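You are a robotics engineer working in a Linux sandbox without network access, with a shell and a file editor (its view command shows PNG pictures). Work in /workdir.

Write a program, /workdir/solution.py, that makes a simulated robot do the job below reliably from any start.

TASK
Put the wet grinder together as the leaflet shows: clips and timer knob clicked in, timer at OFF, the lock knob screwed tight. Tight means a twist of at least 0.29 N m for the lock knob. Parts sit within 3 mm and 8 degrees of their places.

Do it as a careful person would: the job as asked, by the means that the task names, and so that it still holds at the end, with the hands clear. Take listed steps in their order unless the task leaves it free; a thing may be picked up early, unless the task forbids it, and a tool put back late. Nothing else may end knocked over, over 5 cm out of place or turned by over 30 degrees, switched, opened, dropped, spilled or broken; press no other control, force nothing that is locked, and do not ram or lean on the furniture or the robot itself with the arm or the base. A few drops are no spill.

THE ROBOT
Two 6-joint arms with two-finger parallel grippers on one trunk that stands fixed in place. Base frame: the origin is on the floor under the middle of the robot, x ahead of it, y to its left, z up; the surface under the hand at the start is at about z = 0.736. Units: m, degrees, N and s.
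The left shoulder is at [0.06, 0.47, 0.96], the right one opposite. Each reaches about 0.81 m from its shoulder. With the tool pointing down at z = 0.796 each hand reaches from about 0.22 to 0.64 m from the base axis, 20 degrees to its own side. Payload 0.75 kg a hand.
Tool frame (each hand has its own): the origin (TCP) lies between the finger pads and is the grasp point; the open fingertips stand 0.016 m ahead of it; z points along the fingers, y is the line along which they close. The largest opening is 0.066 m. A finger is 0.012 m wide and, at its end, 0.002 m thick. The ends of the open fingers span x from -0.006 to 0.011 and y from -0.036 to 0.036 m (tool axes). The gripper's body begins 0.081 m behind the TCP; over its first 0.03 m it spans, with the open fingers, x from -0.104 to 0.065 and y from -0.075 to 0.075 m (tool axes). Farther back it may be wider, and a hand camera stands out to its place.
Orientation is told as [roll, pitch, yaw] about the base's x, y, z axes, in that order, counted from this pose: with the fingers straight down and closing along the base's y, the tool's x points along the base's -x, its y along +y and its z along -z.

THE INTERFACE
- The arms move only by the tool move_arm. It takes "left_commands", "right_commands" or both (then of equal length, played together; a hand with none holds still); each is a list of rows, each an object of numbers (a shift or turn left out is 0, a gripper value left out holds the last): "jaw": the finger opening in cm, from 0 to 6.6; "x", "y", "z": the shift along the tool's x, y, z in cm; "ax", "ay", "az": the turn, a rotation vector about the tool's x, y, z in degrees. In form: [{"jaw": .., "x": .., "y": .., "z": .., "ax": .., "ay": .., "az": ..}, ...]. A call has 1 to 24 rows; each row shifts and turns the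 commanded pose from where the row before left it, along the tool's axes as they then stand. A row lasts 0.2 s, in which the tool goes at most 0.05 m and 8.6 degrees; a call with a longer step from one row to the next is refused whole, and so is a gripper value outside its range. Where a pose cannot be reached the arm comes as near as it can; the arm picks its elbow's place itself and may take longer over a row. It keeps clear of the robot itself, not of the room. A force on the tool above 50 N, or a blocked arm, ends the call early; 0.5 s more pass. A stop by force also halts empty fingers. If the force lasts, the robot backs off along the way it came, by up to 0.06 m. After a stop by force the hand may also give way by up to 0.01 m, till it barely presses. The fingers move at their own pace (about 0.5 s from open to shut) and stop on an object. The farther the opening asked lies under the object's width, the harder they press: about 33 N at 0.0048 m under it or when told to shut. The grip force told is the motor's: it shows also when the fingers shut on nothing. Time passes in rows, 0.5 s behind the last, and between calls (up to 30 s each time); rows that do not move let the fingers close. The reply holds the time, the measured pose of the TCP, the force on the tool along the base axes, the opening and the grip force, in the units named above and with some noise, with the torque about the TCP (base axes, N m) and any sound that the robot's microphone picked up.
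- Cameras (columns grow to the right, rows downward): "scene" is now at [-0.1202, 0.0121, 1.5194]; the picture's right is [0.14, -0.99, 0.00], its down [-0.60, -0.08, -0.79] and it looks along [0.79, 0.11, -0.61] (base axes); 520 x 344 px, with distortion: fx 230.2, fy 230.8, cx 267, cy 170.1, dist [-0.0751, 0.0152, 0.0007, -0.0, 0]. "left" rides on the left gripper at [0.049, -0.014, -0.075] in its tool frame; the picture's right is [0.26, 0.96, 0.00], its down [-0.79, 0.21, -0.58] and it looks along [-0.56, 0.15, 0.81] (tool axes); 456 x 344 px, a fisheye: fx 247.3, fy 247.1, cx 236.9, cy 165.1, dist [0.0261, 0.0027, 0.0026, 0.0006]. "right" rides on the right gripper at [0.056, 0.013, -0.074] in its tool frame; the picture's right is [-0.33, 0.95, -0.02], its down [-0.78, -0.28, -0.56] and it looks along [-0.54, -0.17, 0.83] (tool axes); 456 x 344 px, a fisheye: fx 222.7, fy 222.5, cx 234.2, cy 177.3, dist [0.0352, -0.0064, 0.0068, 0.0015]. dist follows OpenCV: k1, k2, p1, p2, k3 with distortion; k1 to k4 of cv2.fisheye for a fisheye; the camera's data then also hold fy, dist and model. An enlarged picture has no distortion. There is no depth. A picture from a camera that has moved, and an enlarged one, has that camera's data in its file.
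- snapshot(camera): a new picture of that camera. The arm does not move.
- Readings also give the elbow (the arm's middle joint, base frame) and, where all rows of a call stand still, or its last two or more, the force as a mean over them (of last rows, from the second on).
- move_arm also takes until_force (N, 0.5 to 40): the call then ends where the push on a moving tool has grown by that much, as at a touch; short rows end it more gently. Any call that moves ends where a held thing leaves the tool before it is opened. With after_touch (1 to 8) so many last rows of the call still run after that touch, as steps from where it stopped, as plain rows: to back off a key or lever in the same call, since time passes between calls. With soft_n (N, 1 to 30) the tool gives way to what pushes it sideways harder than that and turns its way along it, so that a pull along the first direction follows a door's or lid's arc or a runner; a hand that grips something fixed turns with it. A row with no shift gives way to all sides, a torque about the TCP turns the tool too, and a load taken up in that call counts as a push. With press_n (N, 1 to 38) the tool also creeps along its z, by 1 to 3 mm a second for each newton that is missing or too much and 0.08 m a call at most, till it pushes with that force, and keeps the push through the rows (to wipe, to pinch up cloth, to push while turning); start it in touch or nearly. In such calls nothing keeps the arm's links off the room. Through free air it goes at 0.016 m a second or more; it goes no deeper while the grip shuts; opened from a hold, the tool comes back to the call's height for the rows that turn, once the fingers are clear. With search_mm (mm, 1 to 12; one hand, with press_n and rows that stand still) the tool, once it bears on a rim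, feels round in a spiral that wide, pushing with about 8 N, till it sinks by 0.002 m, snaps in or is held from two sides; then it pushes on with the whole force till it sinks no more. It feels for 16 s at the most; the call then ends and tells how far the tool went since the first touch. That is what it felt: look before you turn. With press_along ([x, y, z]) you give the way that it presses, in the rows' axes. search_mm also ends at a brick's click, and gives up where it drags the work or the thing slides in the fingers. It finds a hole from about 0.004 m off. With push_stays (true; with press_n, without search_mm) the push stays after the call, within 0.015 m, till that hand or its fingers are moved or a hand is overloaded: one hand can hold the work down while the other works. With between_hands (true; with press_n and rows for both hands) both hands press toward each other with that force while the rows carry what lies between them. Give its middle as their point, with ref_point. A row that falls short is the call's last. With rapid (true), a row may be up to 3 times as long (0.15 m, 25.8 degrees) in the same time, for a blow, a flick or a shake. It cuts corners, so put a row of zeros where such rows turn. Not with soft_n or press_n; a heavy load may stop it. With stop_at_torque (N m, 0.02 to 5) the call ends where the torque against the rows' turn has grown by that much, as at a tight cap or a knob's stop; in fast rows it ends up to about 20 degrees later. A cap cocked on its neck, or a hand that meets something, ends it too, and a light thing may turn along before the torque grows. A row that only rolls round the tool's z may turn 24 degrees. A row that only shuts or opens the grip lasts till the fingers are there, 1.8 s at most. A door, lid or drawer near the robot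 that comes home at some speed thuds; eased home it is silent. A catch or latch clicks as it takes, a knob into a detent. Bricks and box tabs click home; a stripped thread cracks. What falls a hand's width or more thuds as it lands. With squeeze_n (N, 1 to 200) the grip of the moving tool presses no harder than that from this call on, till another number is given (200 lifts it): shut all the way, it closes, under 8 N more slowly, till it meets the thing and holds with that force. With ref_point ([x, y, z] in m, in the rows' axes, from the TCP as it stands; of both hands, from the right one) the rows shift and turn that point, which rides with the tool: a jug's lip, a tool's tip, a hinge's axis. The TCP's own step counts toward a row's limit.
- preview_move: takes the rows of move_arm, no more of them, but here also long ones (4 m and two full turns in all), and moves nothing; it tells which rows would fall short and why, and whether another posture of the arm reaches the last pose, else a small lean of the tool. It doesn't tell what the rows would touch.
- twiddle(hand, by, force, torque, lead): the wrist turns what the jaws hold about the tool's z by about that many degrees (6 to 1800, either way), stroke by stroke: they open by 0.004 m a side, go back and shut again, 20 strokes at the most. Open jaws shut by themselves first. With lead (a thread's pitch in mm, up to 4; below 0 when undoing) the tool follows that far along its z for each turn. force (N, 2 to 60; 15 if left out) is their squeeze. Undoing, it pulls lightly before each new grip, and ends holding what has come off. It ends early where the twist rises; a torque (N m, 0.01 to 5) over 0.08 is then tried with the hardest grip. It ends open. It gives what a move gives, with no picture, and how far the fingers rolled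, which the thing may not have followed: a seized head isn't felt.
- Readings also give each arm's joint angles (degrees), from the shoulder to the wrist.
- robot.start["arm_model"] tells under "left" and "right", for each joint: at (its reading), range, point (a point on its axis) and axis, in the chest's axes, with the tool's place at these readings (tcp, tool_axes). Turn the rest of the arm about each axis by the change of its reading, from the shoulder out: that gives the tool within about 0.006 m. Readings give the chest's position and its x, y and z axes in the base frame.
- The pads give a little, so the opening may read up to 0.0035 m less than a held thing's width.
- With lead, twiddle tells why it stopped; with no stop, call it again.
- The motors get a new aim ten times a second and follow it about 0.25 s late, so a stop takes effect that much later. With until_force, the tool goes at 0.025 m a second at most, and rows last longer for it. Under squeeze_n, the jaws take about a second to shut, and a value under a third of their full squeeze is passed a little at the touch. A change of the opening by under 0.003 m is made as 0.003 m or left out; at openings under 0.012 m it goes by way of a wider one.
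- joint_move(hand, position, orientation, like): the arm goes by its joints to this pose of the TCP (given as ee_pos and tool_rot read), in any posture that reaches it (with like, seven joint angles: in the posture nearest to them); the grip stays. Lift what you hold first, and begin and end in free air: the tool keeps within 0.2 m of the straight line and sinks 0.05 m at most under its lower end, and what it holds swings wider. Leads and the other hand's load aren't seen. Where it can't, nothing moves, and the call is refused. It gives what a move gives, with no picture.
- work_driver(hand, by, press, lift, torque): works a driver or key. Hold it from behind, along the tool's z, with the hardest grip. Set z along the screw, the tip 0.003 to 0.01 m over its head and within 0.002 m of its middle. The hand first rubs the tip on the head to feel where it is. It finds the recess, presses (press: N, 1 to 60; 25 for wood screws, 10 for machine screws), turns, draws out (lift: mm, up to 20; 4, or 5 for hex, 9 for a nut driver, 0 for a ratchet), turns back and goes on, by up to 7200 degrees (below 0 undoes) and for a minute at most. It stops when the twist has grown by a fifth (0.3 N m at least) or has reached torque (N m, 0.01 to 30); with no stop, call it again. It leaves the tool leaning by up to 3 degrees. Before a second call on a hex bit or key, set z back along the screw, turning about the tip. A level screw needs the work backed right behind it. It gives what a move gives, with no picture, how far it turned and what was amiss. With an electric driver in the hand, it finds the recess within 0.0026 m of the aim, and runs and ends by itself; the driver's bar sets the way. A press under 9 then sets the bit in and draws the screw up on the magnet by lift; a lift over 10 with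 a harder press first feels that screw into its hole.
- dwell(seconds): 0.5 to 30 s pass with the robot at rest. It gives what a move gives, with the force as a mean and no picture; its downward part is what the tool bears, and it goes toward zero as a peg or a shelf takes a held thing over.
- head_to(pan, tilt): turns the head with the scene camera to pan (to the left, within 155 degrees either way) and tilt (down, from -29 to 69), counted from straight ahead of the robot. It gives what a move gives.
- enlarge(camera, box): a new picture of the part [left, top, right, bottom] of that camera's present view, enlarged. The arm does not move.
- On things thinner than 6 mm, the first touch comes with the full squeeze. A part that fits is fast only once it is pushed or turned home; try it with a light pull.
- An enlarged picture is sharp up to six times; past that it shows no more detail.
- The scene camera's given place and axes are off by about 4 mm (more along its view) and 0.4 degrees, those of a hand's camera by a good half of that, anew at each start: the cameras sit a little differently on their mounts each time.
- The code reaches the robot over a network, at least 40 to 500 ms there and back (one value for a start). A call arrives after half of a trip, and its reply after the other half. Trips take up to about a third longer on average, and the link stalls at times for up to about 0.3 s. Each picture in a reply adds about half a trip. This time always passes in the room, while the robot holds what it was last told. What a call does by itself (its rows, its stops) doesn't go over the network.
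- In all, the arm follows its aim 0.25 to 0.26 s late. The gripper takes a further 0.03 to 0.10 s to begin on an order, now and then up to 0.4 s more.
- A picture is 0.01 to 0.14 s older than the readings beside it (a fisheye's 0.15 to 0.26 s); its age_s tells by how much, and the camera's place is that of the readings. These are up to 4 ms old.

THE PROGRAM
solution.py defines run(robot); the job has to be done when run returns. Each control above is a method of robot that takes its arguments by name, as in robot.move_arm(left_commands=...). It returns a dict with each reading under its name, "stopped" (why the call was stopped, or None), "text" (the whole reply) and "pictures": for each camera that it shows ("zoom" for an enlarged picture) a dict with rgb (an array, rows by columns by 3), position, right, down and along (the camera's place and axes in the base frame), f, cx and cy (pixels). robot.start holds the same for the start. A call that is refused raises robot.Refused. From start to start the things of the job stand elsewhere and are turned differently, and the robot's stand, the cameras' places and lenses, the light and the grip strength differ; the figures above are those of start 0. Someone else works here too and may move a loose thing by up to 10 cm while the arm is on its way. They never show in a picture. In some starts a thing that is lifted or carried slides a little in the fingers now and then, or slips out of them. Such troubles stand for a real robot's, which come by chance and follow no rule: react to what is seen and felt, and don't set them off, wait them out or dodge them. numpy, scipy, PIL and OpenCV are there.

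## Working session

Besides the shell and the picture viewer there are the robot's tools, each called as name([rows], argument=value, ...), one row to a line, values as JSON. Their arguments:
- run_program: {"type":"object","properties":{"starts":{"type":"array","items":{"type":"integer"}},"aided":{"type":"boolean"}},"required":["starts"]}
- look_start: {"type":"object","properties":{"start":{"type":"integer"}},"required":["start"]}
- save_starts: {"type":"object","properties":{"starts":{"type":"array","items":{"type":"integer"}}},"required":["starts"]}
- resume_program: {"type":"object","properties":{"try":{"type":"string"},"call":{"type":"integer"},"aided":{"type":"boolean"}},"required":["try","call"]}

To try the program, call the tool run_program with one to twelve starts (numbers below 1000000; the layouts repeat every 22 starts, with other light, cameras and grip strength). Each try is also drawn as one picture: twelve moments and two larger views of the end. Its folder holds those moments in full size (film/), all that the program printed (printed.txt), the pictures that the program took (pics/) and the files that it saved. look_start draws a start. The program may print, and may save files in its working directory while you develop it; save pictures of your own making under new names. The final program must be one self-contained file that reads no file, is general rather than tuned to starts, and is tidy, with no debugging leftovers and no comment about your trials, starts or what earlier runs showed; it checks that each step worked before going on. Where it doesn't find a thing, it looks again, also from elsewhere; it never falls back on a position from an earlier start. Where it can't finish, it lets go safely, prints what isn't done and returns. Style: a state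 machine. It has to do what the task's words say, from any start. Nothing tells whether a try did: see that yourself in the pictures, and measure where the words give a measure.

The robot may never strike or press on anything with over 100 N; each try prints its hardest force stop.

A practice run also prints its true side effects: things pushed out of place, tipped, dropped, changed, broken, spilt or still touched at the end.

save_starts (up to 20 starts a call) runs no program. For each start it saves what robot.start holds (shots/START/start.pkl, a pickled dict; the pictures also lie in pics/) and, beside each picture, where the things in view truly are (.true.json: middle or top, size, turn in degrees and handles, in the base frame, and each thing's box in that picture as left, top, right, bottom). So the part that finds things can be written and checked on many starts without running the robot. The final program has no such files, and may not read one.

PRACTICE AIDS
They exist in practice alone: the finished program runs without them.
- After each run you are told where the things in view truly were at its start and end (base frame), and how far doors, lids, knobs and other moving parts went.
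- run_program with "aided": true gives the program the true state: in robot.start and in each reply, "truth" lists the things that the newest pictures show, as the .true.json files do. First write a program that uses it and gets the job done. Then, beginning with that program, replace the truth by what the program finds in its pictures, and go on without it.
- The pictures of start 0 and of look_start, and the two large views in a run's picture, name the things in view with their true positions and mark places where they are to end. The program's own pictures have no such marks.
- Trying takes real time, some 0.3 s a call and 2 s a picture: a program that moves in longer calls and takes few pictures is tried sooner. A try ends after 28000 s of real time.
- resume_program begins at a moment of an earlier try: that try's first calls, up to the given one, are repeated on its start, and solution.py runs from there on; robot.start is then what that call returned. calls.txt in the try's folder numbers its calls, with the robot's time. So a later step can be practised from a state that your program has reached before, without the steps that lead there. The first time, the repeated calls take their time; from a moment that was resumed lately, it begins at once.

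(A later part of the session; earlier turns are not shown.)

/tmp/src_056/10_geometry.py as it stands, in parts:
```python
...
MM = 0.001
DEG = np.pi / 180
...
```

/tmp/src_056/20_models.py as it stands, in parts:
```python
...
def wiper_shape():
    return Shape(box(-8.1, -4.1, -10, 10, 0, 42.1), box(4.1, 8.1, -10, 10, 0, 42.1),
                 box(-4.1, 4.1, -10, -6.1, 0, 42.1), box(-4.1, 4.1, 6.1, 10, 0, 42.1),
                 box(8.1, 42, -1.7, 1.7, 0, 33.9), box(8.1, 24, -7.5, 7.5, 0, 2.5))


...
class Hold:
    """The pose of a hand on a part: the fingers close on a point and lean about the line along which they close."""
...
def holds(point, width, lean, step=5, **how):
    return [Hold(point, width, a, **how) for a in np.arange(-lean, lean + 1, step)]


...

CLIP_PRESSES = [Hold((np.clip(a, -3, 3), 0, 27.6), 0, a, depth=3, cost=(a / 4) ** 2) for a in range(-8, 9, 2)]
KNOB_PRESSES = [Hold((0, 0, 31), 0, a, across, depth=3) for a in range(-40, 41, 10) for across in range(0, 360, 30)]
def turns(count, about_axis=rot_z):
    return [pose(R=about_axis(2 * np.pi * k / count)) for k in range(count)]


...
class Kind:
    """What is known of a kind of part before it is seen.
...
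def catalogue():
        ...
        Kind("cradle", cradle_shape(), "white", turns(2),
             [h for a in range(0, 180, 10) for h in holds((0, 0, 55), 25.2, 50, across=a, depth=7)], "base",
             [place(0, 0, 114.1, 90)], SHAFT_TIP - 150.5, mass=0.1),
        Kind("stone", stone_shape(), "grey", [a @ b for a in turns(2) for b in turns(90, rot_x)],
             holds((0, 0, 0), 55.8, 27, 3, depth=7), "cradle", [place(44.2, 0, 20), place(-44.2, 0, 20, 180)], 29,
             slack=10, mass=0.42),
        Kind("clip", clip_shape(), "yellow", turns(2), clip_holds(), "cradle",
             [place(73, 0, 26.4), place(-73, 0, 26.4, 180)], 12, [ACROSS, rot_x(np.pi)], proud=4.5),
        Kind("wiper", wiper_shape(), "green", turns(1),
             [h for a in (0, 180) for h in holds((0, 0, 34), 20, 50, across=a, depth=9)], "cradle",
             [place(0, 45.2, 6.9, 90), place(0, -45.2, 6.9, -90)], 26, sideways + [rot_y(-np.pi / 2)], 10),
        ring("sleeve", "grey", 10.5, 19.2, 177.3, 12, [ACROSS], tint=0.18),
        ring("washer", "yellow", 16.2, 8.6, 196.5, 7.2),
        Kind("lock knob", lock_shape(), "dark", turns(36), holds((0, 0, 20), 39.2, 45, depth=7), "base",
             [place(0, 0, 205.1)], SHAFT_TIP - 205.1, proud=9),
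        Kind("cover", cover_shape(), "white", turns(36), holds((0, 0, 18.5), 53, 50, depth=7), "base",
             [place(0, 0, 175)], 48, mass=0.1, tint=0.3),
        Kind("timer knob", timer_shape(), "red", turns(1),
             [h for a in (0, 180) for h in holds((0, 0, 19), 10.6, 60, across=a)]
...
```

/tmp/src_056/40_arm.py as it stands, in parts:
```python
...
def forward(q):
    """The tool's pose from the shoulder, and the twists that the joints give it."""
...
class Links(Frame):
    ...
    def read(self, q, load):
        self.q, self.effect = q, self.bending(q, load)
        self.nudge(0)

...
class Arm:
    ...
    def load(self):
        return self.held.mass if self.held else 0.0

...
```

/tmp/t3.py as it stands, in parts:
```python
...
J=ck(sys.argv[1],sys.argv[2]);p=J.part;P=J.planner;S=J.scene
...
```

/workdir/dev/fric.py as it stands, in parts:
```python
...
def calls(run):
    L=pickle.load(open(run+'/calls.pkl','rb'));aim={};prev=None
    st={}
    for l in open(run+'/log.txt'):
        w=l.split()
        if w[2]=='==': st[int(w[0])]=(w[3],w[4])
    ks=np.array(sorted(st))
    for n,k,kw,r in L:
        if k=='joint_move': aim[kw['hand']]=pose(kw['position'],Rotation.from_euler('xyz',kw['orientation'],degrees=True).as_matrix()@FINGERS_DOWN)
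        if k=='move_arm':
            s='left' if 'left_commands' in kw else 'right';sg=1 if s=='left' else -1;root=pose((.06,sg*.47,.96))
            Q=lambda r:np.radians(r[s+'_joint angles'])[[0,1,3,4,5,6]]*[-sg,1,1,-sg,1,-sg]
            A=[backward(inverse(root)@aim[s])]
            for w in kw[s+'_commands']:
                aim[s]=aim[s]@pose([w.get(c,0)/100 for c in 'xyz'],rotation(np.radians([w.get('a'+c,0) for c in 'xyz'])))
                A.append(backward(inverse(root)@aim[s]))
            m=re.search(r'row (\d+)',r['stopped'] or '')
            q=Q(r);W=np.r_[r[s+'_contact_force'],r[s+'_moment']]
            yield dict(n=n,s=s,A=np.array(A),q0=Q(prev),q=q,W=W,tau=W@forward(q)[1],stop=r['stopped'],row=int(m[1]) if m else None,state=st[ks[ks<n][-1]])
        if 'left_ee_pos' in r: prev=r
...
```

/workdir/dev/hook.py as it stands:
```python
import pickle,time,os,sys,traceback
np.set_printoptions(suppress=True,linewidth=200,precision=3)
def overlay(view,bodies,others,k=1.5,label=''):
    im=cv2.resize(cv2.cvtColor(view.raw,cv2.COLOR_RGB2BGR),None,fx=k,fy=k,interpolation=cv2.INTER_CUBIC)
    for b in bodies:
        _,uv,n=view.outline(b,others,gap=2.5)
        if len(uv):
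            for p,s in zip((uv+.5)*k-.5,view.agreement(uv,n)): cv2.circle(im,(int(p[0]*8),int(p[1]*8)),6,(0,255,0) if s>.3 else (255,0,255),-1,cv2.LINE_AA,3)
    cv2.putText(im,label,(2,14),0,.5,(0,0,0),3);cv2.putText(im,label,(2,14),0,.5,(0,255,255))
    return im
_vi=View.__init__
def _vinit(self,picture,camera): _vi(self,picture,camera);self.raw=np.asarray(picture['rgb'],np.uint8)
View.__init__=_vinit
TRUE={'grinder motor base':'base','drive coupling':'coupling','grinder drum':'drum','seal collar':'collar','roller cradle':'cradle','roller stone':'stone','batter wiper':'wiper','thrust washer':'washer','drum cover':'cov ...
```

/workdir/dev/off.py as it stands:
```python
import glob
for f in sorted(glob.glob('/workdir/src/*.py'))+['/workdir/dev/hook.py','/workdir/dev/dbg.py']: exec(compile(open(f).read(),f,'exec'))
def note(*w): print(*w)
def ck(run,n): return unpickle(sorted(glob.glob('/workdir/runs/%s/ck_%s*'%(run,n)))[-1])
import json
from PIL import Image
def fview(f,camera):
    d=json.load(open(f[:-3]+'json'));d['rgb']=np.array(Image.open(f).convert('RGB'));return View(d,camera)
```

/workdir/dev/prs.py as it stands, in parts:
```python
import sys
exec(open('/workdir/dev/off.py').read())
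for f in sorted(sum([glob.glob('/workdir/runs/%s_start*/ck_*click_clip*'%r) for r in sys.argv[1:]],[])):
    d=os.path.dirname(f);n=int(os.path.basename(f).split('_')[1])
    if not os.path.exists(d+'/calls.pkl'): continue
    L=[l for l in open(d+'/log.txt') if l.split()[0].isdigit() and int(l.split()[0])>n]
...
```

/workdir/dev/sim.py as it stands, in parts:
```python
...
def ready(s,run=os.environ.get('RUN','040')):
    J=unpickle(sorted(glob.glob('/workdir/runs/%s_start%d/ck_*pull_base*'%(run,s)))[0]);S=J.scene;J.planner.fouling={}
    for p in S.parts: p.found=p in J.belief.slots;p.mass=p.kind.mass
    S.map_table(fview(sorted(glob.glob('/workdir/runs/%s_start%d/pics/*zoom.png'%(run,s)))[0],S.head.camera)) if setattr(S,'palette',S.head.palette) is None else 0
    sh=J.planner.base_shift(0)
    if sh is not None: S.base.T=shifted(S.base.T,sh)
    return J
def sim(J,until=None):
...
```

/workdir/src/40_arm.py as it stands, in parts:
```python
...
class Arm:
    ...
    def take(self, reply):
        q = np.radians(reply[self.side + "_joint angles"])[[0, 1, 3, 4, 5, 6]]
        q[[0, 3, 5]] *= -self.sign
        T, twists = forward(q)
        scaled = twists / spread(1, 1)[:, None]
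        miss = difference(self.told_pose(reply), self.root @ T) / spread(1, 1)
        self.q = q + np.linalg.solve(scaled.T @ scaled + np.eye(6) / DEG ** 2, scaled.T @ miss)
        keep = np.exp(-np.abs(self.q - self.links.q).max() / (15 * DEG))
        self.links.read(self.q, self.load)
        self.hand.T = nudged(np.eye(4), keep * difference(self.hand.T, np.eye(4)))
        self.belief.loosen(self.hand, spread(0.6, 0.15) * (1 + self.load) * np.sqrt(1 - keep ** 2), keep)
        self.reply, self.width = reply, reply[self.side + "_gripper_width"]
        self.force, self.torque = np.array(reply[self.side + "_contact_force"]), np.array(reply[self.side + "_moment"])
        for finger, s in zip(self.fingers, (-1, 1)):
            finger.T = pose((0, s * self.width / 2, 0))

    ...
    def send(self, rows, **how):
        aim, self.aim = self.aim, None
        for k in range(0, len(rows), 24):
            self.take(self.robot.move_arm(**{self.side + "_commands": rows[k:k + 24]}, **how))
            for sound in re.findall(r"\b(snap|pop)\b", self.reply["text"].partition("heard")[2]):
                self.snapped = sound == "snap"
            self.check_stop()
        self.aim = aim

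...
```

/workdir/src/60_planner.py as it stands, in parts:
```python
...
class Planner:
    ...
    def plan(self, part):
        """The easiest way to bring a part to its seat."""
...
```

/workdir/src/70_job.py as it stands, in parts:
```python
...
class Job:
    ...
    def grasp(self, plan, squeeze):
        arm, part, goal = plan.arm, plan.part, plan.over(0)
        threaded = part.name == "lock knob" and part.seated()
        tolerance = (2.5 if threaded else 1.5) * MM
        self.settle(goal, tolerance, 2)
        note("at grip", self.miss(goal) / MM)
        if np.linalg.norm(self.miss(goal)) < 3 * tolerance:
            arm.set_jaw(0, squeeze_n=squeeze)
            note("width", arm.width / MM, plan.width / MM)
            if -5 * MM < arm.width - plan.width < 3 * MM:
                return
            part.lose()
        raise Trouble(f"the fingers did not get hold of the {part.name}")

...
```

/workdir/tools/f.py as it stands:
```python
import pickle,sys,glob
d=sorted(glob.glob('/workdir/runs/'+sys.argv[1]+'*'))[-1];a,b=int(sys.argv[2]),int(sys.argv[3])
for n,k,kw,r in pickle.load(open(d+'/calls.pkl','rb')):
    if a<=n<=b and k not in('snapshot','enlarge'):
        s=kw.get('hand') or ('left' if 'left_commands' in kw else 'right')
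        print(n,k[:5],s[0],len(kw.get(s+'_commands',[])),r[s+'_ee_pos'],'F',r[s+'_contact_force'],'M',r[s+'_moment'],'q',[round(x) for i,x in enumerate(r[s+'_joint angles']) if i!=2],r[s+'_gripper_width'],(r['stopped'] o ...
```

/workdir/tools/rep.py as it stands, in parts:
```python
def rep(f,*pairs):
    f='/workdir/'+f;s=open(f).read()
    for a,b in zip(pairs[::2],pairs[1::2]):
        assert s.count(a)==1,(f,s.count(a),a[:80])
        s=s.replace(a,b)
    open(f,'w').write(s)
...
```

```bash
cd /workdir && grep -E "plan|TROUBLE|stopped" runs/057_start20/log.txt | head -24 | cut -c1-110;  python /tmp/t3.py 057_start20 $(ls runs/057_start20 | grep examine_wiper | sed -n 4p | cut -d_ -f2)_choose | cut -c1-250 | head -20
```

```text
49 94s plan coupling right 1.3 34.9 False 0.0
64 124s plan drum left 2.5 34.8 False 0.0
96 203s plan collar right 0.662 20.1 False 0.0
114 239s plan cradle right 0.601 30.3 False 0.0
128 269s plan stone right 5.0 26.1 False 0.0
148 320s plan stone right 5.3 20.2 False -45.0
157 346s plan stone right 3.6 20.2 False 0.0
179 399s TROUBLE the stone does not go into its place
192 423s TROUBLE the stone does not go into its place
200 438s TROUBLE the stone does not go into its place
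215 463s plan clip right 10.8 0.146 True 0.0
230 500s plan clip right 5.1 57.9 False 0.0
282 603s plan clip right 2.7 7.9 False -165.0
290 622s plan clip right 5.0 32.1 False 105.0
300 640s plan clip right 3.5 32.1 False 0.0
325 696s TROUBLE no good hold brings the wiper to its place
333 716s TROUBLE no good hold brings the wiper to its place
344 740s TROUBLE no good hold brings the wiper to its place
352 760s TROUBLE no good hold brings the wiper to its place
363 784s TROUBLE no good hold brings the wiper to its place
371 803s TROUBLE no good hold brings the wiper to its place
385 833s TROUBLE no good hold brings the wiper to its place
393 852s TROUBLE no good hold brings the wiper to its place
405 869s plan wiper right 1.8 9.9 False -45.0
wiper [ 0.714 -0.4    0.748] [ 0.462 -0.006  0.739] [np.float64(0.623), np.float64(0.614)] 0.33080810920273046
left sh inf take [inf inf inf inf inf inf inf inf inf inf inf inf inf inf inf inf inf inf inf inf inf inf inf inf inf inf inf inf inf inf inf inf inf inf inf inf inf inf inf inf inf inf] 
 seat [282. 186.  37.  11.   8.   6.   4.   3.   3.   4.  inf  inf  inf  inf  inf   9.   1.   1.   1.   2.   3. 137.  13.   7.   3.   3.   6.  inf  inf  inf  inf  inf   4.   3.   2.   2.   3.   5.   6.
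   8.  15.  37.]
right sh inf take [inf inf inf inf inf inf inf inf inf inf inf inf inf inf inf inf inf inf inf inf inf inf inf inf inf inf inf inf inf inf inf inf inf inf inf inf inf inf inf inf inf inf] 
 seat [282. 185.  36.  10.   8.   5.   3.   2.   2.   3.   7.  inf  inf  inf  inf   8.   3.   3.   3.   3.   4. 137.  13.   7.   4.   3.   4.  inf  inf  inf  inf   8.   2.   2.   2.   2.   2.   4.   5.
   8.  14.  36.]
[0.32 0.01 0.82] [inf inf  1.]
[0.32 0.   0.82] [inf inf 1.1]
[ 0.33 -0.01  0.82] [  inf   inf 327.5]
[ 0.34 -0.01  0.82] [  inf   inf 250.5]
[ 0.35 -0.    0.82] [inf inf 2.6]
[0.35 0.01 0.82] [inf inf 2.6]
[0.35 0.02 0.82] [inf inf 3.7]
[0.34 0.02 0.82] [inf inf 2.5]
[0.34 0.03 0.82] [inf inf 2.5]
[0.33 0.03 0.82] [inf inf 1.3]
[0.33 0.02 0.82] [inf inf 0.9]
[0.32 0.02 0.82] [inf inf 0.9]
[0.31 0.03 0.82] [inf inf 1.1]
```

```bash
cd /workdir && python tools/rows.py 057_start18 663 664 | cut -c1-140; python tools/rows.py 056_start15 263 264 189 190| cut -c1-140; grep -vE "^\S+ \S+   look" runs/057_start18/log.txt | awk '$1>64 && $1<215' | cut -c1-120 | grep -v "== choose"; python tools/f.py 057_start18 72 112 | cut -c1-170
```

```text
663 from [-17.8  67.7  40.8  12.4  27.  -24.2] [0.7566, 0.2665, 0.7828] [-24.0, 10.0, 9.7]
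   1 [-17.9  67.9  39.9  11.8  26.7 -23.9] [0.759 0.263 0.788]
 to [-17.8  67.9  40.5  12.3  26.8 -24.1] [0.7572, 0.2658, 0.7828] [-14.5, 4.8, 7.5] 
664 from [-17.8  67.9  40.5  12.3  26.8 -24.1] [0.7572, 0.2658, 0.7828] [-14.5, 4.8, 7.5]
   1 [-17.9  65.7  40.3  11.8  26.9 -23.8] [0.763 0.263 0.812]
   2 [-17.8  63.8  40.   11.7  27.4 -23.6] [0.768 0.262 0.837]
   3 [-17.8  62.5  40.4  11.1  28.3 -22.9] [0.767 0.262 0.849]
   4 [-17.8  61.3  40.5  10.5  29.3 -22.3] [0.766 0.262 0.86 ]
   5 [-17.8  60.7  40.1  10.2  29.9 -21.9] [0.767 0.261 0.87 ]
 to [-17.8  67.   41.5  11.5  27.8 -23.1] [0.7536, 0.2663, 0.785] [9.0, -3.0, -0.1] row 5 (left hand): the force on the tool passed i
189 from [ 45.9  68.   39.2 -55.1  42.6 -93.8] [0.6302, -0.0412, 0.8113] [-17.4, -16.4, 5.5]
   1 [ 45.9  64.1  39.2 -54.2  42.8 -94.4] [ 0.635 -0.036  0.857]
   2 [ 45.9  62.9  39.6 -53.4  43.4 -95.6] [ 0.634 -0.036  0.868]
   3 [ 45.9  61.7  39.7 -52.4  44.  -96.9] [ 0.634 -0.037  0.88 ]
   4 [ 45.9  61.1  38.8 -51.9  44.3 -97.6] [ 0.635 -0.035  0.892]
 to [ 45.9  64.8  39.9 -51.9  44.3 -97.4] [0.6285, -0.0418, 0.8381] [1.7, 0.7, -11.6] 
190 from [ 45.9  64.8  39.9 -51.9  44.3 -97.4] [0.6285, -0.0418, 0.8381] [1.7, 0.7, -11.6]
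   1 [ 45.9  59.9  38.8 -50.2  45.3 -99.4] [ 0.634 -0.036  0.902]
   2 [  45.7   57.4   37.5  -47.3   47.8 -103.5] [ 0.633 -0.039  0.935]
   3 [  45.6   55.4   33.5  -43.5   51.8 -109.3] [ 0.631 -0.041  0.975]
   4 [  45.7   53.6   29.7  -41.3   55.2 -113.2] [ 0.628 -0.043  1.016]
   5 [  45.9   51.3   27.4  -40.6   56.9 -115.1] [ 0.623 -0.045  1.056]
   6 [  46.1   47.9   28.8  -42.2   56.3 -114.4] [ 0.62  -0.05   1.091]
 to [  45.8   62.5   33.8  -43.2   52.8 -109.9] [0.6248, -0.0443, 0.8843] [8.4, 9.0, 1.6] row 5 (right hand): the force on the tool passed 
263 from [-55.5  67.4  36.8  24.5  42.6  22.9] [0.5045, -0.0778, 0.7912] [-2.3, 3.2, 8.0]
   1 [-55.5  65.   35.9  23.9  43.2  23.2] [ 0.509 -0.084  0.825]
   2 [-55.5  63.3  34.3  23.7  43.9  24.1] [ 0.513 -0.09   0.857]
   3 [-55.3  63.1  32.   22.3  47.   25.9] [ 0.513 -0.088  0.869]
   4 [-55.3  66.6  29.1  21.1  50.4  27.6] [ 0.51  -0.082  0.84 ]
   5 [-55.3  66.8  27.3  20.5  52.2  28.5] [ 0.51  -0.082  0.846]
 to [-55.4  68.1  28.4  20.5  52.1  28.1] [0.5048, -0.0782, 0.8223] [-22.5, 31.8, -1.2] 
264 from [-55.4  68.1  28.4  20.5  52.1  28.1] [0.5048, -0.0782, 0.8223] [-22.5, 31.8, -1.2]
   1 [-55.4  63.4  26.6  20.1  53.1  28.7] [ 0.511 -0.087  0.891]
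   2 [-55.4  61.9  26.3  19.8  54.5  29.3] [ 0.51  -0.086  0.909]
   3 [-55.4  59.9  27.5  19.6  55.7  29.8] [ 0.508 -0.082  0.923]
   4 [-55.4  58.   26.3  19.4  56.7  30.2] [ 0.509 -0.082  0.952]
   5 [-55.4  56.1  26.3  19.3  57.4  30.4] [ 0.508 -0.08   0.974]
   6 [-55.4  54.1  27.6  19.4  57.8  30.5] [ 0.505 -0.077  0.988]
 to [-55.4  68.   27.8  19.2  55.6  29.6] [0.4989, -0.0717, 0.8201] [3.0, -4.9, -0.7] row 5 (left hand): the force on the tool passed i
65 114s seated coupling True [0.255, 0.861, -0.159, -0.147, 0.076, 0.143]
65 114s == tick_off coupling cpu 27 mem 484
65 114s plan drum left 3.6 32.5 False 0.0
65 114s == pick drum cpu 27 mem 484
73 130s at grip [-1.1, 0.4, 0.1]
74 131s width 23.3 24.3
75 134s == carry drum cpu 28 mem 484
80 158s == align drum cpu 28 mem 484
82 158s align [-0.3, -2.5, 12.1, 1.4, -0.4, -1.1] [-0.5, 0.8, 1.6, -0.7, 0.6, -1.4]
84 163s align [-0.8, -1.9, 4.1, 0.1, -0.6, -0.1] [-0.8, 1.0, 2.0, -0.9, 0.8, -1.8]
86 168s == insert drum cpu 29 mem 484
87 171s insert 0 [1.3, -3.0, 2.7] [9.3, -15.2, 9.5]
88 176s the left arm was stopped: stopped in row 20 (left hand): the force on the tool p
88 176s insert 0 [7.9, -12.0, 100.6] [-6.5, 8.7, -5.3]
91 185s the left arm was stopped: stopped in row 20 (left hand): the force on the tool p
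91 185s insert 1 [9.3, -11.1, 100.4] [-2.2, 2.7, -0.7]
94 194s the left arm was stopped: stopped in row 19 (left hand): the force on the tool p
94 194s insert 2 [8.8, -9.7, 100.2] [-7.4, 12.6, -5.5]
94 194s == release drum cpu 29 mem 484
100 200s seated drum False [1.5, -1.5, 0.0, 0.0, -0.0, -2.5]
100 200s == find drum cpu 32 mem 484
101 203s TROUBLE the left arm was stopped: stopped in row 5 (left hand): the force on the tool passed its limit at 50 N 
101 203s == recover drum cpu 32 mem 484
104 207s TROUBLE the left arm was stopped: stopped in row 5 (left hand): the force on the tool passed its limit at 50 N 
104 207s == recover drum cpu 32 mem 484
110 217s == find drum cpu 33 mem 484
113 217s in seat drum 0.105 0.587 0.13
119 225s in seat drum 0.094 0.469 0.611
126 236s in seat drum 0.031 0.605 0.225
133 241s in seat drum 0.077 0.801 0.036
142 254s in seat drum 0.154 0.31 0.394
150 263s in seat drum 0.151 0.137 0.694
155 268s in seat drum 0.33 0.324 0.7
163 281s in seat drum 0.119 0.0 0.0
165 281s TROUBLE the drum is not to be seen
165 281s == recover drum cpu 47 mem 484
169 287s == find drum cpu 47 mem 484
172 287s in seat drum 0.058 0.062 0.755
173 287s plan drum left 3.9 32.6 False 0.0
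173 287s == pick drum cpu 49 mem 484
180 302s at grip [0.1, 0.2, 1.2]
181 303s width 23.4 24.4
182 305s TROUBLE the left arm was stopped: stopped in row 9 (left hand): the arm was blocked; the commanded pose is now 
182 305s == recover drum cpu 49 mem 484
183 305s == carry drum cpu 50 mem 484
189 330s == align drum cpu 50 mem 484
191 330s align [-0.0, -4.5, 4.7, 3.2, 1.6, -0.9] [-0.5, 0.7, 1.3, -0.6, 2.2, -1.4]
193 340s TROUBLE the left arm was stopped: stopped in row 12 (left hand): the force on the tool passed its limit at 50 N
193 340s == recover drum cpu 51 mem 484
194 340s == align drum cpu 51 mem 484
196 340s align [8.4, 4.1, 6.9, 0.2, -1.1, -0.3] [-0.8, 0.8, 1.7, -0.8, 2.3, -1.8]
199 343s align [-0.2, -2.1, 7.4, -0.7, -0.5, 0.3] [-0.8, 0.9, 1.8, -0.8, 2.4, -1.9]
200 345s == insert drum cpu 51 mem 484
201 348s insert 0 [0.7, -3.4, 6.0] [14.2, -21.4, 12.9]
202 353s the left arm was stopped: stopped in row 21 (left hand): the force on the tool p
202 353s insert 0 [7.3, -12.2, 101.6] [-4.8, 7.4, -6.0]
205 362s insert 1 [2.3, 2.3, -5.0] [3.1, -0.8, -2.6]
205 362s == release drum cpu 52 mem 484
208 365s seated drum True [0.723, 0.534, -0.04, -0.119, 0.068, 0.362]
208 365s == tick_off drum cpu 52 mem 484
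208 365s == look_round collar cpu 52 mem 484
72 move_ l 3 [0.468, 0.302, 0.8391] F [3.7, -2.0, 6.6] M [0.25, 0.21, 0.21] q [33, 21, 111, -41, 40, -85] 0.038 
73 move_ l 4 [0.4677, 0.3041, 0.8038] F [-3.6, 2.2, 5.1] M [-0.22, 0.0, -0.05] q [33, 26, 112, -47, 36, -78] 0.038 
74 move_ l 1 [0.468, 0.304, 0.8033] F [2.0, -1.0, 5.3] M [-0.15, 0.15, 0.06] q [33, 26, 112, -47, 36, -78] 0.0233 
75 move_ l 10 [0.469, 0.3012, 0.8375] F [1.7, -0.2, -25.6] M [-0.32, -0.11, -0.25] q [34, 22, 111, -42, 40, -84] 0.0233 
76 move_ l 24 [0.4736, 0.2943, 0.9764] F [2.3, -1.0, -24.7] M [-0.27, -0.15, -0.2] q [34, 9, 100, -29, 58, -104] 0.0233 
77 move_ l 24 [0.4837, 0.1978, 1.0484] F [-18.0, 16.9, -22.2] M [-0.16, -0.06, -0.04] q [41, 14, 79, -22, 67, -121] 0.0233 
78 move_ l 24 [0.4113, 0.0774, 1.1264] F [1.3, -2.3, -22.6] M [-0.26, -0.07, -0.09] q [54, 18, 58, -16, 79, -137] 0.0233 
79 move_ l 24 [0.4232, 0.0099, 1.0549] F [-4.9, 5.8, -8.0] M [0.35, 0.54, 0.1] q [56, 29, 54, -14, 70, -139] 0.0233 
80 move_ l 6 [0.4333, -0.0013, 1.0246] F [1.2, -4.4, -3.0] M [0.24, 0.57, 0.09] q [56, 32, 55, -15, 66, -139] 0.0233 
83 move_ l 18 [0.4313, -0.0044, 1.0368] F [2.5, -4.5, -2.5] M [0.42, 0.38, 0.07] q [56, 33, 51, -14, 69, -141] 0.0233 
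85 move_ l 7 [0.4293, -0.0056, 1.0359] F [-0.2, 0.3, -6.2] M [0.29, 0.52, 0.1] q [57, 33, 51, -15, 69, -141] 0.0233 
86 move_ l 7 [0.4297, -0.0058, 1.0428] F [3.1, -3.7, -3.1] M [0.39, 0.42, 0.08] q [57, 33, 50, -15, 70, -141] 0.0233 
87 move_ l 11 [0.4337, -0.008, 1.01] F [9.3, -15.2, 9.5] M [0.49, 0.41, 0.11] q [57, 34, 55, -16, 64, -139] 0.0233 
88 move_ l 21 [0.4427, -0.0129, 1.0077] F [-6.5, 8.7, -5.3] M [-0.04, -0.18, -0.1] q [57, 30, 65, -21, 51, -135] 0.0233 row 20 (left hand): the force on the tool passed i
89 joint l 0 [0.4423, -0.013, 1.0077] F [0.9, -1.5, -13.2] M [0.23, 0.36, 0.08] q [57, 30, 65, -21, 51, -135] 0.0233 
90 move_ l 15 [0.4336, -0.0054, 1.0082] F [-16.2, 23.3, -13.9] M [0.24, 0.51, 0.11] q [56, 34, 56, -16, 65, -139] 0.0233 
91 move_ l 21 [0.4445, -0.0115, 1.0073] F [-2.2, 2.7, -0.7] M [0.26, 0.05, 0.03] q [57, 30, 65, -22, 51, -135] 0.0233 row 20 (left hand): the force on the tool passed its
92 joint l 0 [0.4442, -0.0117, 1.0074] F [-5.3, 8.4, -17.7] M [-0.36, 0.09, -0.19] q [57, 30, 65, -22, 51, -135] 0.0233 
93 move_ l 15 [0.4359, -0.0044, 1.0078] F [-11.6, 18.7, -13.8] M [-0.11, 0.3, 0.01] q [56, 34, 56, -16, 64, -139] 0.0233 
94 move_ l 20 [0.444, -0.0101, 1.0069] F [-7.4, 12.6, -5.5] M [-0.11, -0.15, -0.11] q [57, 30, 65, -22, 52, -135] 0.0233 row 19 (left hand): the force on the tool passed 
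95 joint l 0 [0.4437, -0.01, 1.0069] F [2.3, -3.2, -1.8] M [0.02, 0.2, -0.01] q [57, 30, 65, -22, 52, -135] 0.0233 
96 move_ l 1 [0.4444, -0.0094, 1.0072] F [2.3, -3.3, 1.0] M [0.41, 0.33, 0.14] q [57, 30, 65, -22, 52, -135] 0.0314 
97 move_ l 4 [0.4423, -0.0113, 1.0406] F [-0.7, 1.7, -11.4] M [-0.26, -0.27, -0.11] q [57, 30, 59, -20, 58, -139] 0.031 
99 move_ l 4 [0.4336, -0.0144, 1.0643] F [-20.0, 26.2, -13.9] M [-0.18, 0.28, 0.13] q [57, 30, 54, -18, 63, -141] 0.0311 
101 move_ l 24 [0.4339, 0.0008, 1.0689] F [-20.0, 24.1, -12.0] M [0.47, 0.28, 0.2] q [56, 29, 53, -16, 67, -134] 0.0311 row 5 (left hand): the force on the tool passed it
102 move_ l 1 [0.4342, -0.0016, 1.0686] F [-19.4, 26.4, -14.1] M [-0.05, 0.17, 0.0] q [56, 30, 53, -16, 66, -135] 0.0373 
103 joint l 0 [0.4337, -0.0019, 1.0686] F [-4.4, 4.2, -4.4] M [-0.25, -0.27, -0.07] q [56, 30, 53, -16, 66, -135] 0.0377 
104 move_ l 24 [0.4318, 0.0084, 1.0908] F [-15.6, 21.9, -13.0] M [-0.3, -0.15, -0.06] q [56, 28, 51, -16, 70, -131] 0.0381 row 5 (left hand): the force on the tool passed
105 move_ l 1 [0.4316, 0.0073, 1.0906] F [-3.7, 5.4, 0.0] M [0.29, 0.31, 0.09] q [56, 28, 51, -16, 70, -131] 0.0451 
106 joint l 0 [0.4324, 0.0075, 1.0909] F [7.6, -12.4, 6.5] M [0.24, 0.3, 0.09] q [56, 28, 51, -16, 70, -131] 0.0451 
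107 move_ l 24 [0.2955, 0.4062, 1.0949] F [12.7, -3.8, 7.5] M [-0.01, -0.35, -0.02] q [13, -23, 106, 2, 94, -7] 0.0451 
108 move_ l 5 [0.2492, 0.4288, 1.0806] F [11.9, -1.7, 5.5] M [0.03, -0.38, -0.01] q [7, -30, 114, 5, 98, 10] 0.0451 
109 joint l 0 [0.248, 0.429, 1.08] F [2.3, -0.9, 4.4] M [-0.01, -0.39, 0.04] q [7, -30, 114, 5, 98, 11] 0.0451 
```

```bash
cd /workdir && cat > dev/lifts.py <<'E'
import sys
exec(open('/workdir/dev/off.py').read())
OUT=[]
for d in sorted(sum([glob.glob('/workdir/runs/%s_start*'%r) for r in sys.argv[1:]],[])):
    if not os.path.exists(d+'/calls.pkl'): continue
    C={c[0]:c for c in pickle.load(open(d+'/calls.pkl','rb'))};L=[l.split() for l in open(d+'/log.txt')]
    S=[l for l in L if l[2]=='==']
    for a,b,c in zip(S,S[1:],S[2:]):
        if a[3]=='pick' and b[3] in('carry','recover'):
            n=int(b[0])-1
            if C[n][1]!='move_arm' or 'squeeze_n' not in C[n][2]: continue
            s='left' if 'left_commands' in C[n][2] else 'right';sg=1 if s=='left' else -1
            Q=lambda n:np.radians(np.array(C[n][3][s+'_joint angles'])[[0,1,3,4,5,6]]*[-sg,1,1,-sg,1,-sg])
            q=Q(n);T,Jc=forward(q);r=-Jc[2,1];w=6.1*np.sin(q[1]+11.2*DEG)+3.7*np.sin(q[1]+q[2]);hl=r-.306*np.sin(q[1]+11.2*DEG)-.3*np.sin(q[1]+q[2])
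            dz=(C[n+1][3][s+'_ee_pos'][2]-C[n][3][s+'_ee_pos'][2])/MM
            if q[1]>52*DEG or b[4] in('stone',) and q[1]>38*DEG or b[4]=='drum':
                OUT.append((b[4],round(w+4*hl,1),'r%.2f q2=%.0f q3=%.0f dz%.0f'%(r,q[1]/DEG,q[2]/DEG,dz),d[-11:].replace('_start','-').strip('/'),'BAD' if 'recover' in(b[3],c[3]) else ''))
import itertools
for k,g in itertools.groupby(sorted(OUT),key=first):
    g=list(g);print(k,len(g));print('  '+' | '.join(' '.join(map(str,o[1:])) for o in g[-22:]))
E
python dev/lifts.py 042 043 045 048 056 057; for r in runs/04[2358]_* runs/05[67]_*; do awk '/== insert drum/{f=1;next} /==/{f=0} f&&/insert/{printf "%s%s%s%s ",$4,$5,$6,$7}' $r/log.txt; echo; done | grep -E "1\[|^$" 
```

```text
clip 33
  8.9 r0.58 q2=53 q3=67 dz33 056-14  | 9.0 r0.49 q2=63 q3=48 dz35 045-30  | 9.0 r0.57 q2=56 q3=60 dz33 045-29  | 9.1 r0.54 q2=61 q3=52 dz34 043-7  | 9.1 r0.54 q2=67 q3=52 dz38 048-27  | 9.1 r0.58 q2=56 q3=60 dz33 043-22  | 9.1 r0.58 q2=56 q3=60 dz34 045-33  | 9.1 r0.58 q2=56 q3=60 dz36 045-33  | 9.1 r0.58 q2=56 q3=61 dz33 048-45  | 9.1 r0.58 q2=57 q3=60 dz34 048-45  | 9.1 r0.63 q2=52 q3=67 dz33 043-11  | 9.1 r0.63 q2=53 q3=67 dz36 043-11  | 9.2 r0.53 q2=64 q3=48 dz36 056-13  | 9.2 r0.59 q2=58 q3=56 dz35 045-44  | 9.2 r0.59 q2=59 q3=55 dz35 045-23  | 9.2 r0.59 q2=59 q3=56 dz36 045-23  | 9.3 r0.54 q2=66 q3=42 dz35 057-20  | 9.3 r0.55 q2=63 q3=46 dz36 043-22  | 9.3 r0.60 q2=59 q3=53 dz37 043-11  | 9.4 r0.55 q2=66 q3=40 dz37 045-25  | 9.4 r0.60 q2=60 q3=51 dz38 043-11  | 9.4 r0.60 q2=61 q3=50 dz33 043-11 
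collar 1
  8.3 r0.47 q2=52 q3=74 dz36 056-15 
coupling 1
  9.6 r0.66 q2=62 q3=50 dz31 045-30 
cover 22
  9.1 r0.60 q2=54 q3=58 dz35 048-27  | 9.3 r0.65 q2=55 q3=59 dz30 056-13  | 9.4 r0.63 q2=58 q3=52 dz39 057-17  | 9.4 r0.65 q2=57 q3=56 dz33 048-45  | 9.4 r0.65 q2=57 q3=56 dz35 043-4  | 9.4 r0.65 q2=57 q3=57 dz34 043-1  | 9.5 r0.67 q2=58 q3=55 dz37 056-16  | 9.6 r0.66 q2=59 q3=53 dz26 056-14  | 9.7 r0.68 q2=61 q3=51 dz38 056-12  | 9.7 r0.68 q2=61 q3=52 dz31 043-11  | 9.7 r0.68 q2=62 q3=50 dz36 045-25  | 9.7 r0.69 q2=60 q3=52 dz32 045-33  | 9.7 r0.69 q2=61 q3=51 dz34 057-19  | 9.7 r0.69 q2=62 q3=49 dz37 043-3  | 9.9 r0.72 q2=65 q3=46 dz31 045-44  | 9.9 r0.72 q2=66 q3=48 dz35 048-54  | 10.0 r0.72 q2=66 q3=46 dz30 043-22  | 10.0 r0.72 q2=66 q3=46 dz33 045-44 BAD | 10.0 r0.73 q2=66 q3=47 dz27 043-10  | 10.0 r0.73 q2=67 q3=43 dz1 057-18 BAD | 10.0 r0.73 q2=68 q3=44 dz1 057-18 BAD | 10.1 r0.73 q2=68 q3=40 dz2 057-18 BAD
cradle 21
  9.2 r0.63 q2=52 q3=59 dz35 057-17  | 9.3 r0.62 q2=56 q3=54 dz35 057-17  | 9.3 r0.63 q2=54 q3=54 dz34 048-26  | 9.3 r0.64 q2=52 q3=57 dz36 048-24  | 9.3 r0.64 q2=53 q3=57 dz33 043-2  | 9.3 r0.64 q2=54 q3=54 dz33 043-4  | 9.3 r0.65 q2=52 q3=60 dz35 045-29  | 9.4 r0.64 q2=56 q3=55 dz36 045-29  | 9.4 r0.65 q2=53 q3=57 dz34 057-20  | 9.4 r0.65 q2=54 q3=55 dz34 043-7  | 9.4 r0.66 q2=53 q3=57 dz35 048-45  | 9.4 r0.66 q2=53 q3=57 dz36 043-1  | 9.4 r0.66 q2=54 q3=56 dz34 056-14  | 9.4 r0.66 q2=54 q3=57 dz33 045-23  | 9.4 r0.66 q2=55 q3=57 dz28 045-30  | 9.5 r0.67 q2=55 q3=56 dz34 043-22  | 9.5 r0.67 q2=55 q3=56 dz39 045-44  | 9.6 r0.66 q2=57 q3=51 dz37 043-8  | 9.7 r0.70 q2=59 q3=50 dz32 056-16  | 9.8 r0.65 q2=68 q3=39 dz28 056-15  | 10.0 r0.70 q2=68 q3=39 dz27 056-15 BAD
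drum 37
  5.3 r0.38 q2=18 q3=127 dz38 043-3  | 5.3 r0.39 q2=18 q3=128 dz38 045-29  | 5.4 r0.32 q2=21 q3=123 dz34 056-13 BAD | 5.4 r0.38 q2=18 q3=125 dz39 045-25  | 5.7 r0.32 q2=26 q3=119 dz31 043-2  | 5.8 r0.34 q2=26 q3=118 dz35 048-31  | 6.0 r0.36 q2=28 q3=114 dz32 045-23  | 6.1 r0.35 q2=29 q3=112 dz40 057-20  | 6.1 r0.44 q2=23 q3=117 dz37 043-11  | 6.2 r0.36 q2=30 q3=110 dz36 048-45  | 6.2 r0.44 q2=25 q3=115 dz1 057-18 BAD | 6.3 r0.37 q2=30 q3=110 dz35 043-7  | 6.4 r0.43 q2=26 q3=112 dz34 057-18  | 6.4 r0.46 q2=26 q3=113 dz42 045-44  | 6.5 r0.45 q2=28 q3=111 dz34 043-10  | 6.5 r0.46 q2=26 q3=112 dz34 043-22  | 6.6 r0.41 q2=31 q3=106 dz35 057-19  | 6.6 r0.42 q2=30 q3=107 dz36 056-12  | 6.8 r0.45 q2=31 q3=106 dz39 056-14  | 6.9 r0.43 q2=33 q3=103 dz34 045-33  | 7.0 r0.45 q2=34 q3=101 dz35 045-32  | 7.1 r0.45 q2=35 q3=99 dz43 048-54 
stone 30
  7.9 r0.54 q2=38 q3=89 dz33 043-8  | 7.9 r0.54 q2=38 q3=89 dz33 056-14  | 7.9 r0.54 q2=39 q3=88 dz31 043-6 BAD | 7.9 r0.54 q2=39 q3=88 dz34 045-23  | 7.9 r0.54 q2=39 q3=88 dz35 048-45  | 7.9 r0.54 q2=39 q3=88 dz36 056-15  | 8.0 r0.54 q2=40 q3=85 dz37 045-30  | 8.1 r0.54 q2=42 q3=85 dz38 043-3  | 8.1 r0.54 q2=43 q3=85 dz35 045-25  | 8.1 r0.55 q2=41 q3=84 dz38 056-16  | 8.2 r0.56 q2=43 q3=85 dz34 045-29  | 8.3 r0.56 q2=43 q3=81 dz35 043-7  | 8.3 r0.57 q2=43 q3=80 dz32 056-14 BAD | 8.4 r0.57 q2=45 q3=78 dz38 057-20  | 8.5 r0.58 q2=45 q3=77 dz37 043-2  | 8.5 r0.58 q2=46 q3=77 dz36 056-16  | 8.6 r0.58 q2=46 q3=75 dz34 048-24  | 8.6 r0.59 q2=47 q3=75 dz33 043-22  | 8.6 r0.59 q2=47 q3=75 dz39 045-44  | 8.7 r0.59 q2=47 q3=70 dz34 043-8 BAD | 8.7 r0.59 q2=47 q3=70 dz37 045-30  | 10.0 r0.70 q2=67 q3=37 dz31 056-15 BAD
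wiper 18
  8.5 r0.47 q2=54 q3=63 dz36 057-17  | 9.0 r0.51 q2=57 q3=51 dz35 056-16  | 9.0 r0.55 q2=54 q3=56 dz37 057-20  | 9.1 r0.54 q2=58 q3=48 dz36 048-28  | 9.1 r0.56 q2=60 q3=53 dz34 043-8  | 9.1 r0.61 q2=52 q3=60 dz37 043-4  | 9.2 r0.57 q2=55 q3=51 dz35 056-13  | 9.3 r0.55 q2=63 q3=43 dz35 045-33  | 9.3 r0.63 q2=54 q3=56 dz34 057-17  | 9.7 r0.62 q2=67 q3=28 dz34 057-19  | 9.8 r0.62 q2=68 q3=30 dz40 043-7  | 9.8 r0.63 q2=69 q3=34 dz38 056-14  | 9.8 r0.67 q2=65 q3=40 dz33 043-22  | 9.9 r0.66 q2=68 q3=30 dz48 045-23  | 9.9 r0.66 q2=68 q3=31 dz34 056-16  | 9.9 r0.67 q2=67 q3=31 dz33 048-45  | 9.9 r0.67 q2=69 q3=30 dz36 043-1  | 10.0 r0.67 q2=69 q3=29 dz33 045-44 

0[0.8,-0.4,-4.0] 0[2.9,-3.4,8.9] 1[3.0,-3.0,9.1] 
0[-0.5,-0.9,-4.8] 0[0.7,-2.1,10.3] 1[0.7,-2.1,10.3] 
0[0.6,-5.5,33.8] 1[1.4,-5.4,33.8] 2[2.1,-5.0,33.7] 0[-1.6,-0.6,-5.9] 0[0.0,-1.2,2.3] 
0[1.2,1.5,0.6] 0[2.0,0.5,4.2] 1[2.7,0.3,3.9] 
0[4.7,-3.7,24.2] 1[-1.2,-2.7,-3.6] 0[0.5,-0.6,-2.4] 
0[2.8,-1.6,8.3] 0[3.7,-2.9,8.6] 1[4.3,-3.6,8.4] 2[3.6,-2.9,8.5] 
0[0.4,-3.9,21.3] 1[4.4,1.3,-0.9] 0[4.1,-0.2,2.6] 
0[1.0,-0.9,0.8] 0[2.6,-2.0,67.1] 1[3.4,-2.9,11.0] 2[3.6,-2.8,11.4] 
0[1.3,-3.0,2.7] 0[7.9,-12.0,100.6] 1[9.3,-11.1,100.4] 2[8.8,-9.7,100.2] 0[0.7,-3.4,6.0] 0[7.3,-12.2,101.6] 1[2.3,2.3,-5.0] 
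```

```bash
cd /workdir && cat dev/sim.py
```

```text
# offline plan of the whole job: python dev/sim.py START.. ; parts are teleported
import sys
exec(open('/workdir/dev/off.py').read())
def note(*w): pass
def ready(s,run=os.environ.get('RUN','040')):
    J=unpickle(sorted(glob.glob('/workdir/runs/%s_start%d/ck_*pull_base*'%(run,s)))[0]);S=J.scene;J.planner.fouling={}
    for p in S.parts: p.found=p in J.belief.slots;p.mass=p.kind.mass
    S.map_table(fview(sorted(glob.glob('/workdir/runs/%s_start%d/pics/*zoom.png'%(run,s)))[0],S.head.camera)) if setattr(S,'palette',S.head.palette) is None else 0
    sh=J.planner.base_shift(0)
    if sh is not None: S.base.T=shifted(S.base.T,sh)
    return J
def sim(J,until=None):
    S=J.scene;out=[];n=0
    while J.todo and J.part.name!=until:
        p=J.part;t=time.process_time();n+=1
        if n>60: break
        try: st=J.choose()
        except Trouble as e: st=None;out.append('\n  !!%s'%p.name)
        t=time.process_time()-t
        if st==J.find:
            p.found=True;p.seat=Frame(p.sized(p.kind.seats)[0],S.named(p.kind.on)[0]);out.append('?'+p.name)
        elif st==J.turn_cradle:
            try: pl=J.planner.stroke(S.cradle,J.spin,J.arm);out.append('turn%s%.0f'%(pl.arm.side[0],pl.spin/DEG));a=pl.spin
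            except Trouble: out.append('!!turn');a=J.spin
            S.cradle.T=S.cradle.T@pose(R=rot_z(a));continue
        elif st:
            pl=J.plan;J.arm=pl.arm
            out.append('%s:%s%.1f/%.0f%s%s'%(p.name[:4],pl.arm.side[0],pl.cost,180-tilt_of(p.world@pl.grip)/DEG,'>' if pl.stopover is not None else '','(%.0fs)'%t if t>4 else ''))
            if pl.stopover is not None: p.parent=S.table;p.T=inverse(S.table.world)@pl.stopover;continue
        p.parent,p.T=p.seat.parent,p.seat.T;J.todo.pop(0);p.done=True;J.rounds=0
    return ' '.join(out)
if __name__=='__main__' and len(sys.argv)>1:
    for s in map(int,sys.argv[1:]):
        J=ready(s);print(s,'D',[round(float(np.linalg.norm((J.scene.base.at-a.root[:3,3])[:2])),3) for a in J.arms],sim(J),flush=True)
```

```bash
cd /workdir && diff -rq src /tmp/src_056; PYTHONPATH=tools python - <<'E'
from rep import *
rep('dev/sim.py',"def ready(s,run=os.environ.get('RUN','040')):\n","def ready(s):\n    run='042' if s<12 else '056' if s<17 else '057'\n",
"        elif st:\n            pl=J.plan;","        elif st==J.examine and J.setbacks<8:\n            J.setbacks+=3;out.append('EXAM%.0f'%J.plan.cost);continue\n        elif st:\n            J.setbacks=0;pl=J.plan;")
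rep('src/20_models.py',
"""        Kind("wiper", wiper_shape(), "green", turns(1),
             [h for a in (0, 180) for h in holds((0, 0, 34), 20, 50, across=a, depth=9)], "cradle",
""",
"""        Kind("wiper", wiper_shape(), "green", turns(1), wiper_holds(), "cradle",
""",
'''CLIP_PRESSES = ''',
'''def wiper_holds():
    """Holds on the sides of a wiper's socket and, less firm, on its front and back above the blade."""
    return [h for across in (0, 180) for h in holds((0, 0, 34), 20, 50, across=across, depth=9)] + [
        Hold((0, -s * a / 12, 39), 16.2, a, 90 * s, depth=3, cost=2) for a in range(-50, 51, 10) for s in (-1, 1)]


CLIP_PRESSES = ''')
E
python /tmp/t3.py 057_start20 $(ls runs/057_start20 | grep examine_wiper | sed -n 4p | cut -d_ -f2)_choose | tr -s ' ' | cut -c1-400 | sed -n 4,9p; python dev/sim.py 20 15
```

```text
 seat [282. 186. 37. 11. 8. 6. 4. 3. 3. 4. inf inf inf inf inf 9. 1. 1. 1. 2. 3. 137. 13. 7. 3. 3. 6. inf inf inf inf inf 4. 3. 2. 2. 3. 5. 6.
 8. 15. 37. 51. 25. 9. 9. 6. 5. 6. 6. 8. 9. inf inf 10. 9. 6. 6. 5. 5. 6. 6. 11. 12.]
right sh inf take [inf inf inf inf inf inf inf inf inf inf inf inf inf inf inf inf inf inf inf inf inf inf inf inf inf inf inf inf inf inf inf inf inf inf inf inf inf inf inf inf inf inf inf inf inf inf inf inf inf
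 inf inf inf inf inf inf 3. inf 2. inf 0. inf 1. inf inf] 
 seat [282. 185. 36. 10. 8. 5. 3. 2. 2. 3. 7. inf inf inf inf 8. 3. 3. 3. 3. 4. 137. 13. 7. 4. 3. 4. inf inf inf inf 8. 2. 2. 2. 2. 2. 4. 5.
 8. 14. 36. 51. 26. 8. 9. 5. 5. 4. 6. 6. 7. 13. 13. 7. 6. 6. 4. 5. 3. 6. 6. 11. 12.]
20 D [0.621, 0.608] coup:r1.3/35 drum:l2.6/35 coll:r0.5/20 crad:r0.6/30 turnr-45 ston:r2.5/16(9s) ston:r4.2/31(4s) clip:r10.8/0>(16s) turnr15 clip:r3.8/58 clip:r2.6/8 wipe:r2.9/30 turnr30 wipe:r0.4/10 slee:l0.5/25 wash:r0.9/20 lock:r0.7/25 cove:l1.6/45 time:r0.3/15
15 D [0.495, 0.703] coup:r1.9/45 drum:l0.2/13 coll:r4.1/40 ?cradle EXAM240 EXAM240 turnl135 ston:r237.2/27(11s) turnl-75 ston:l23.7/29(6s) clip:r7.3/0>(11s) clip:l1.2/62 clip:r7.2/0> clip:l1.7/62 wipe:r2.4/30 wipe:r5.0/5> wipe:l0.0/0 ?sleeve wash:r2.0/45 lock:r2.3/45 cove:l1.2/38 time:r0.3/15
```

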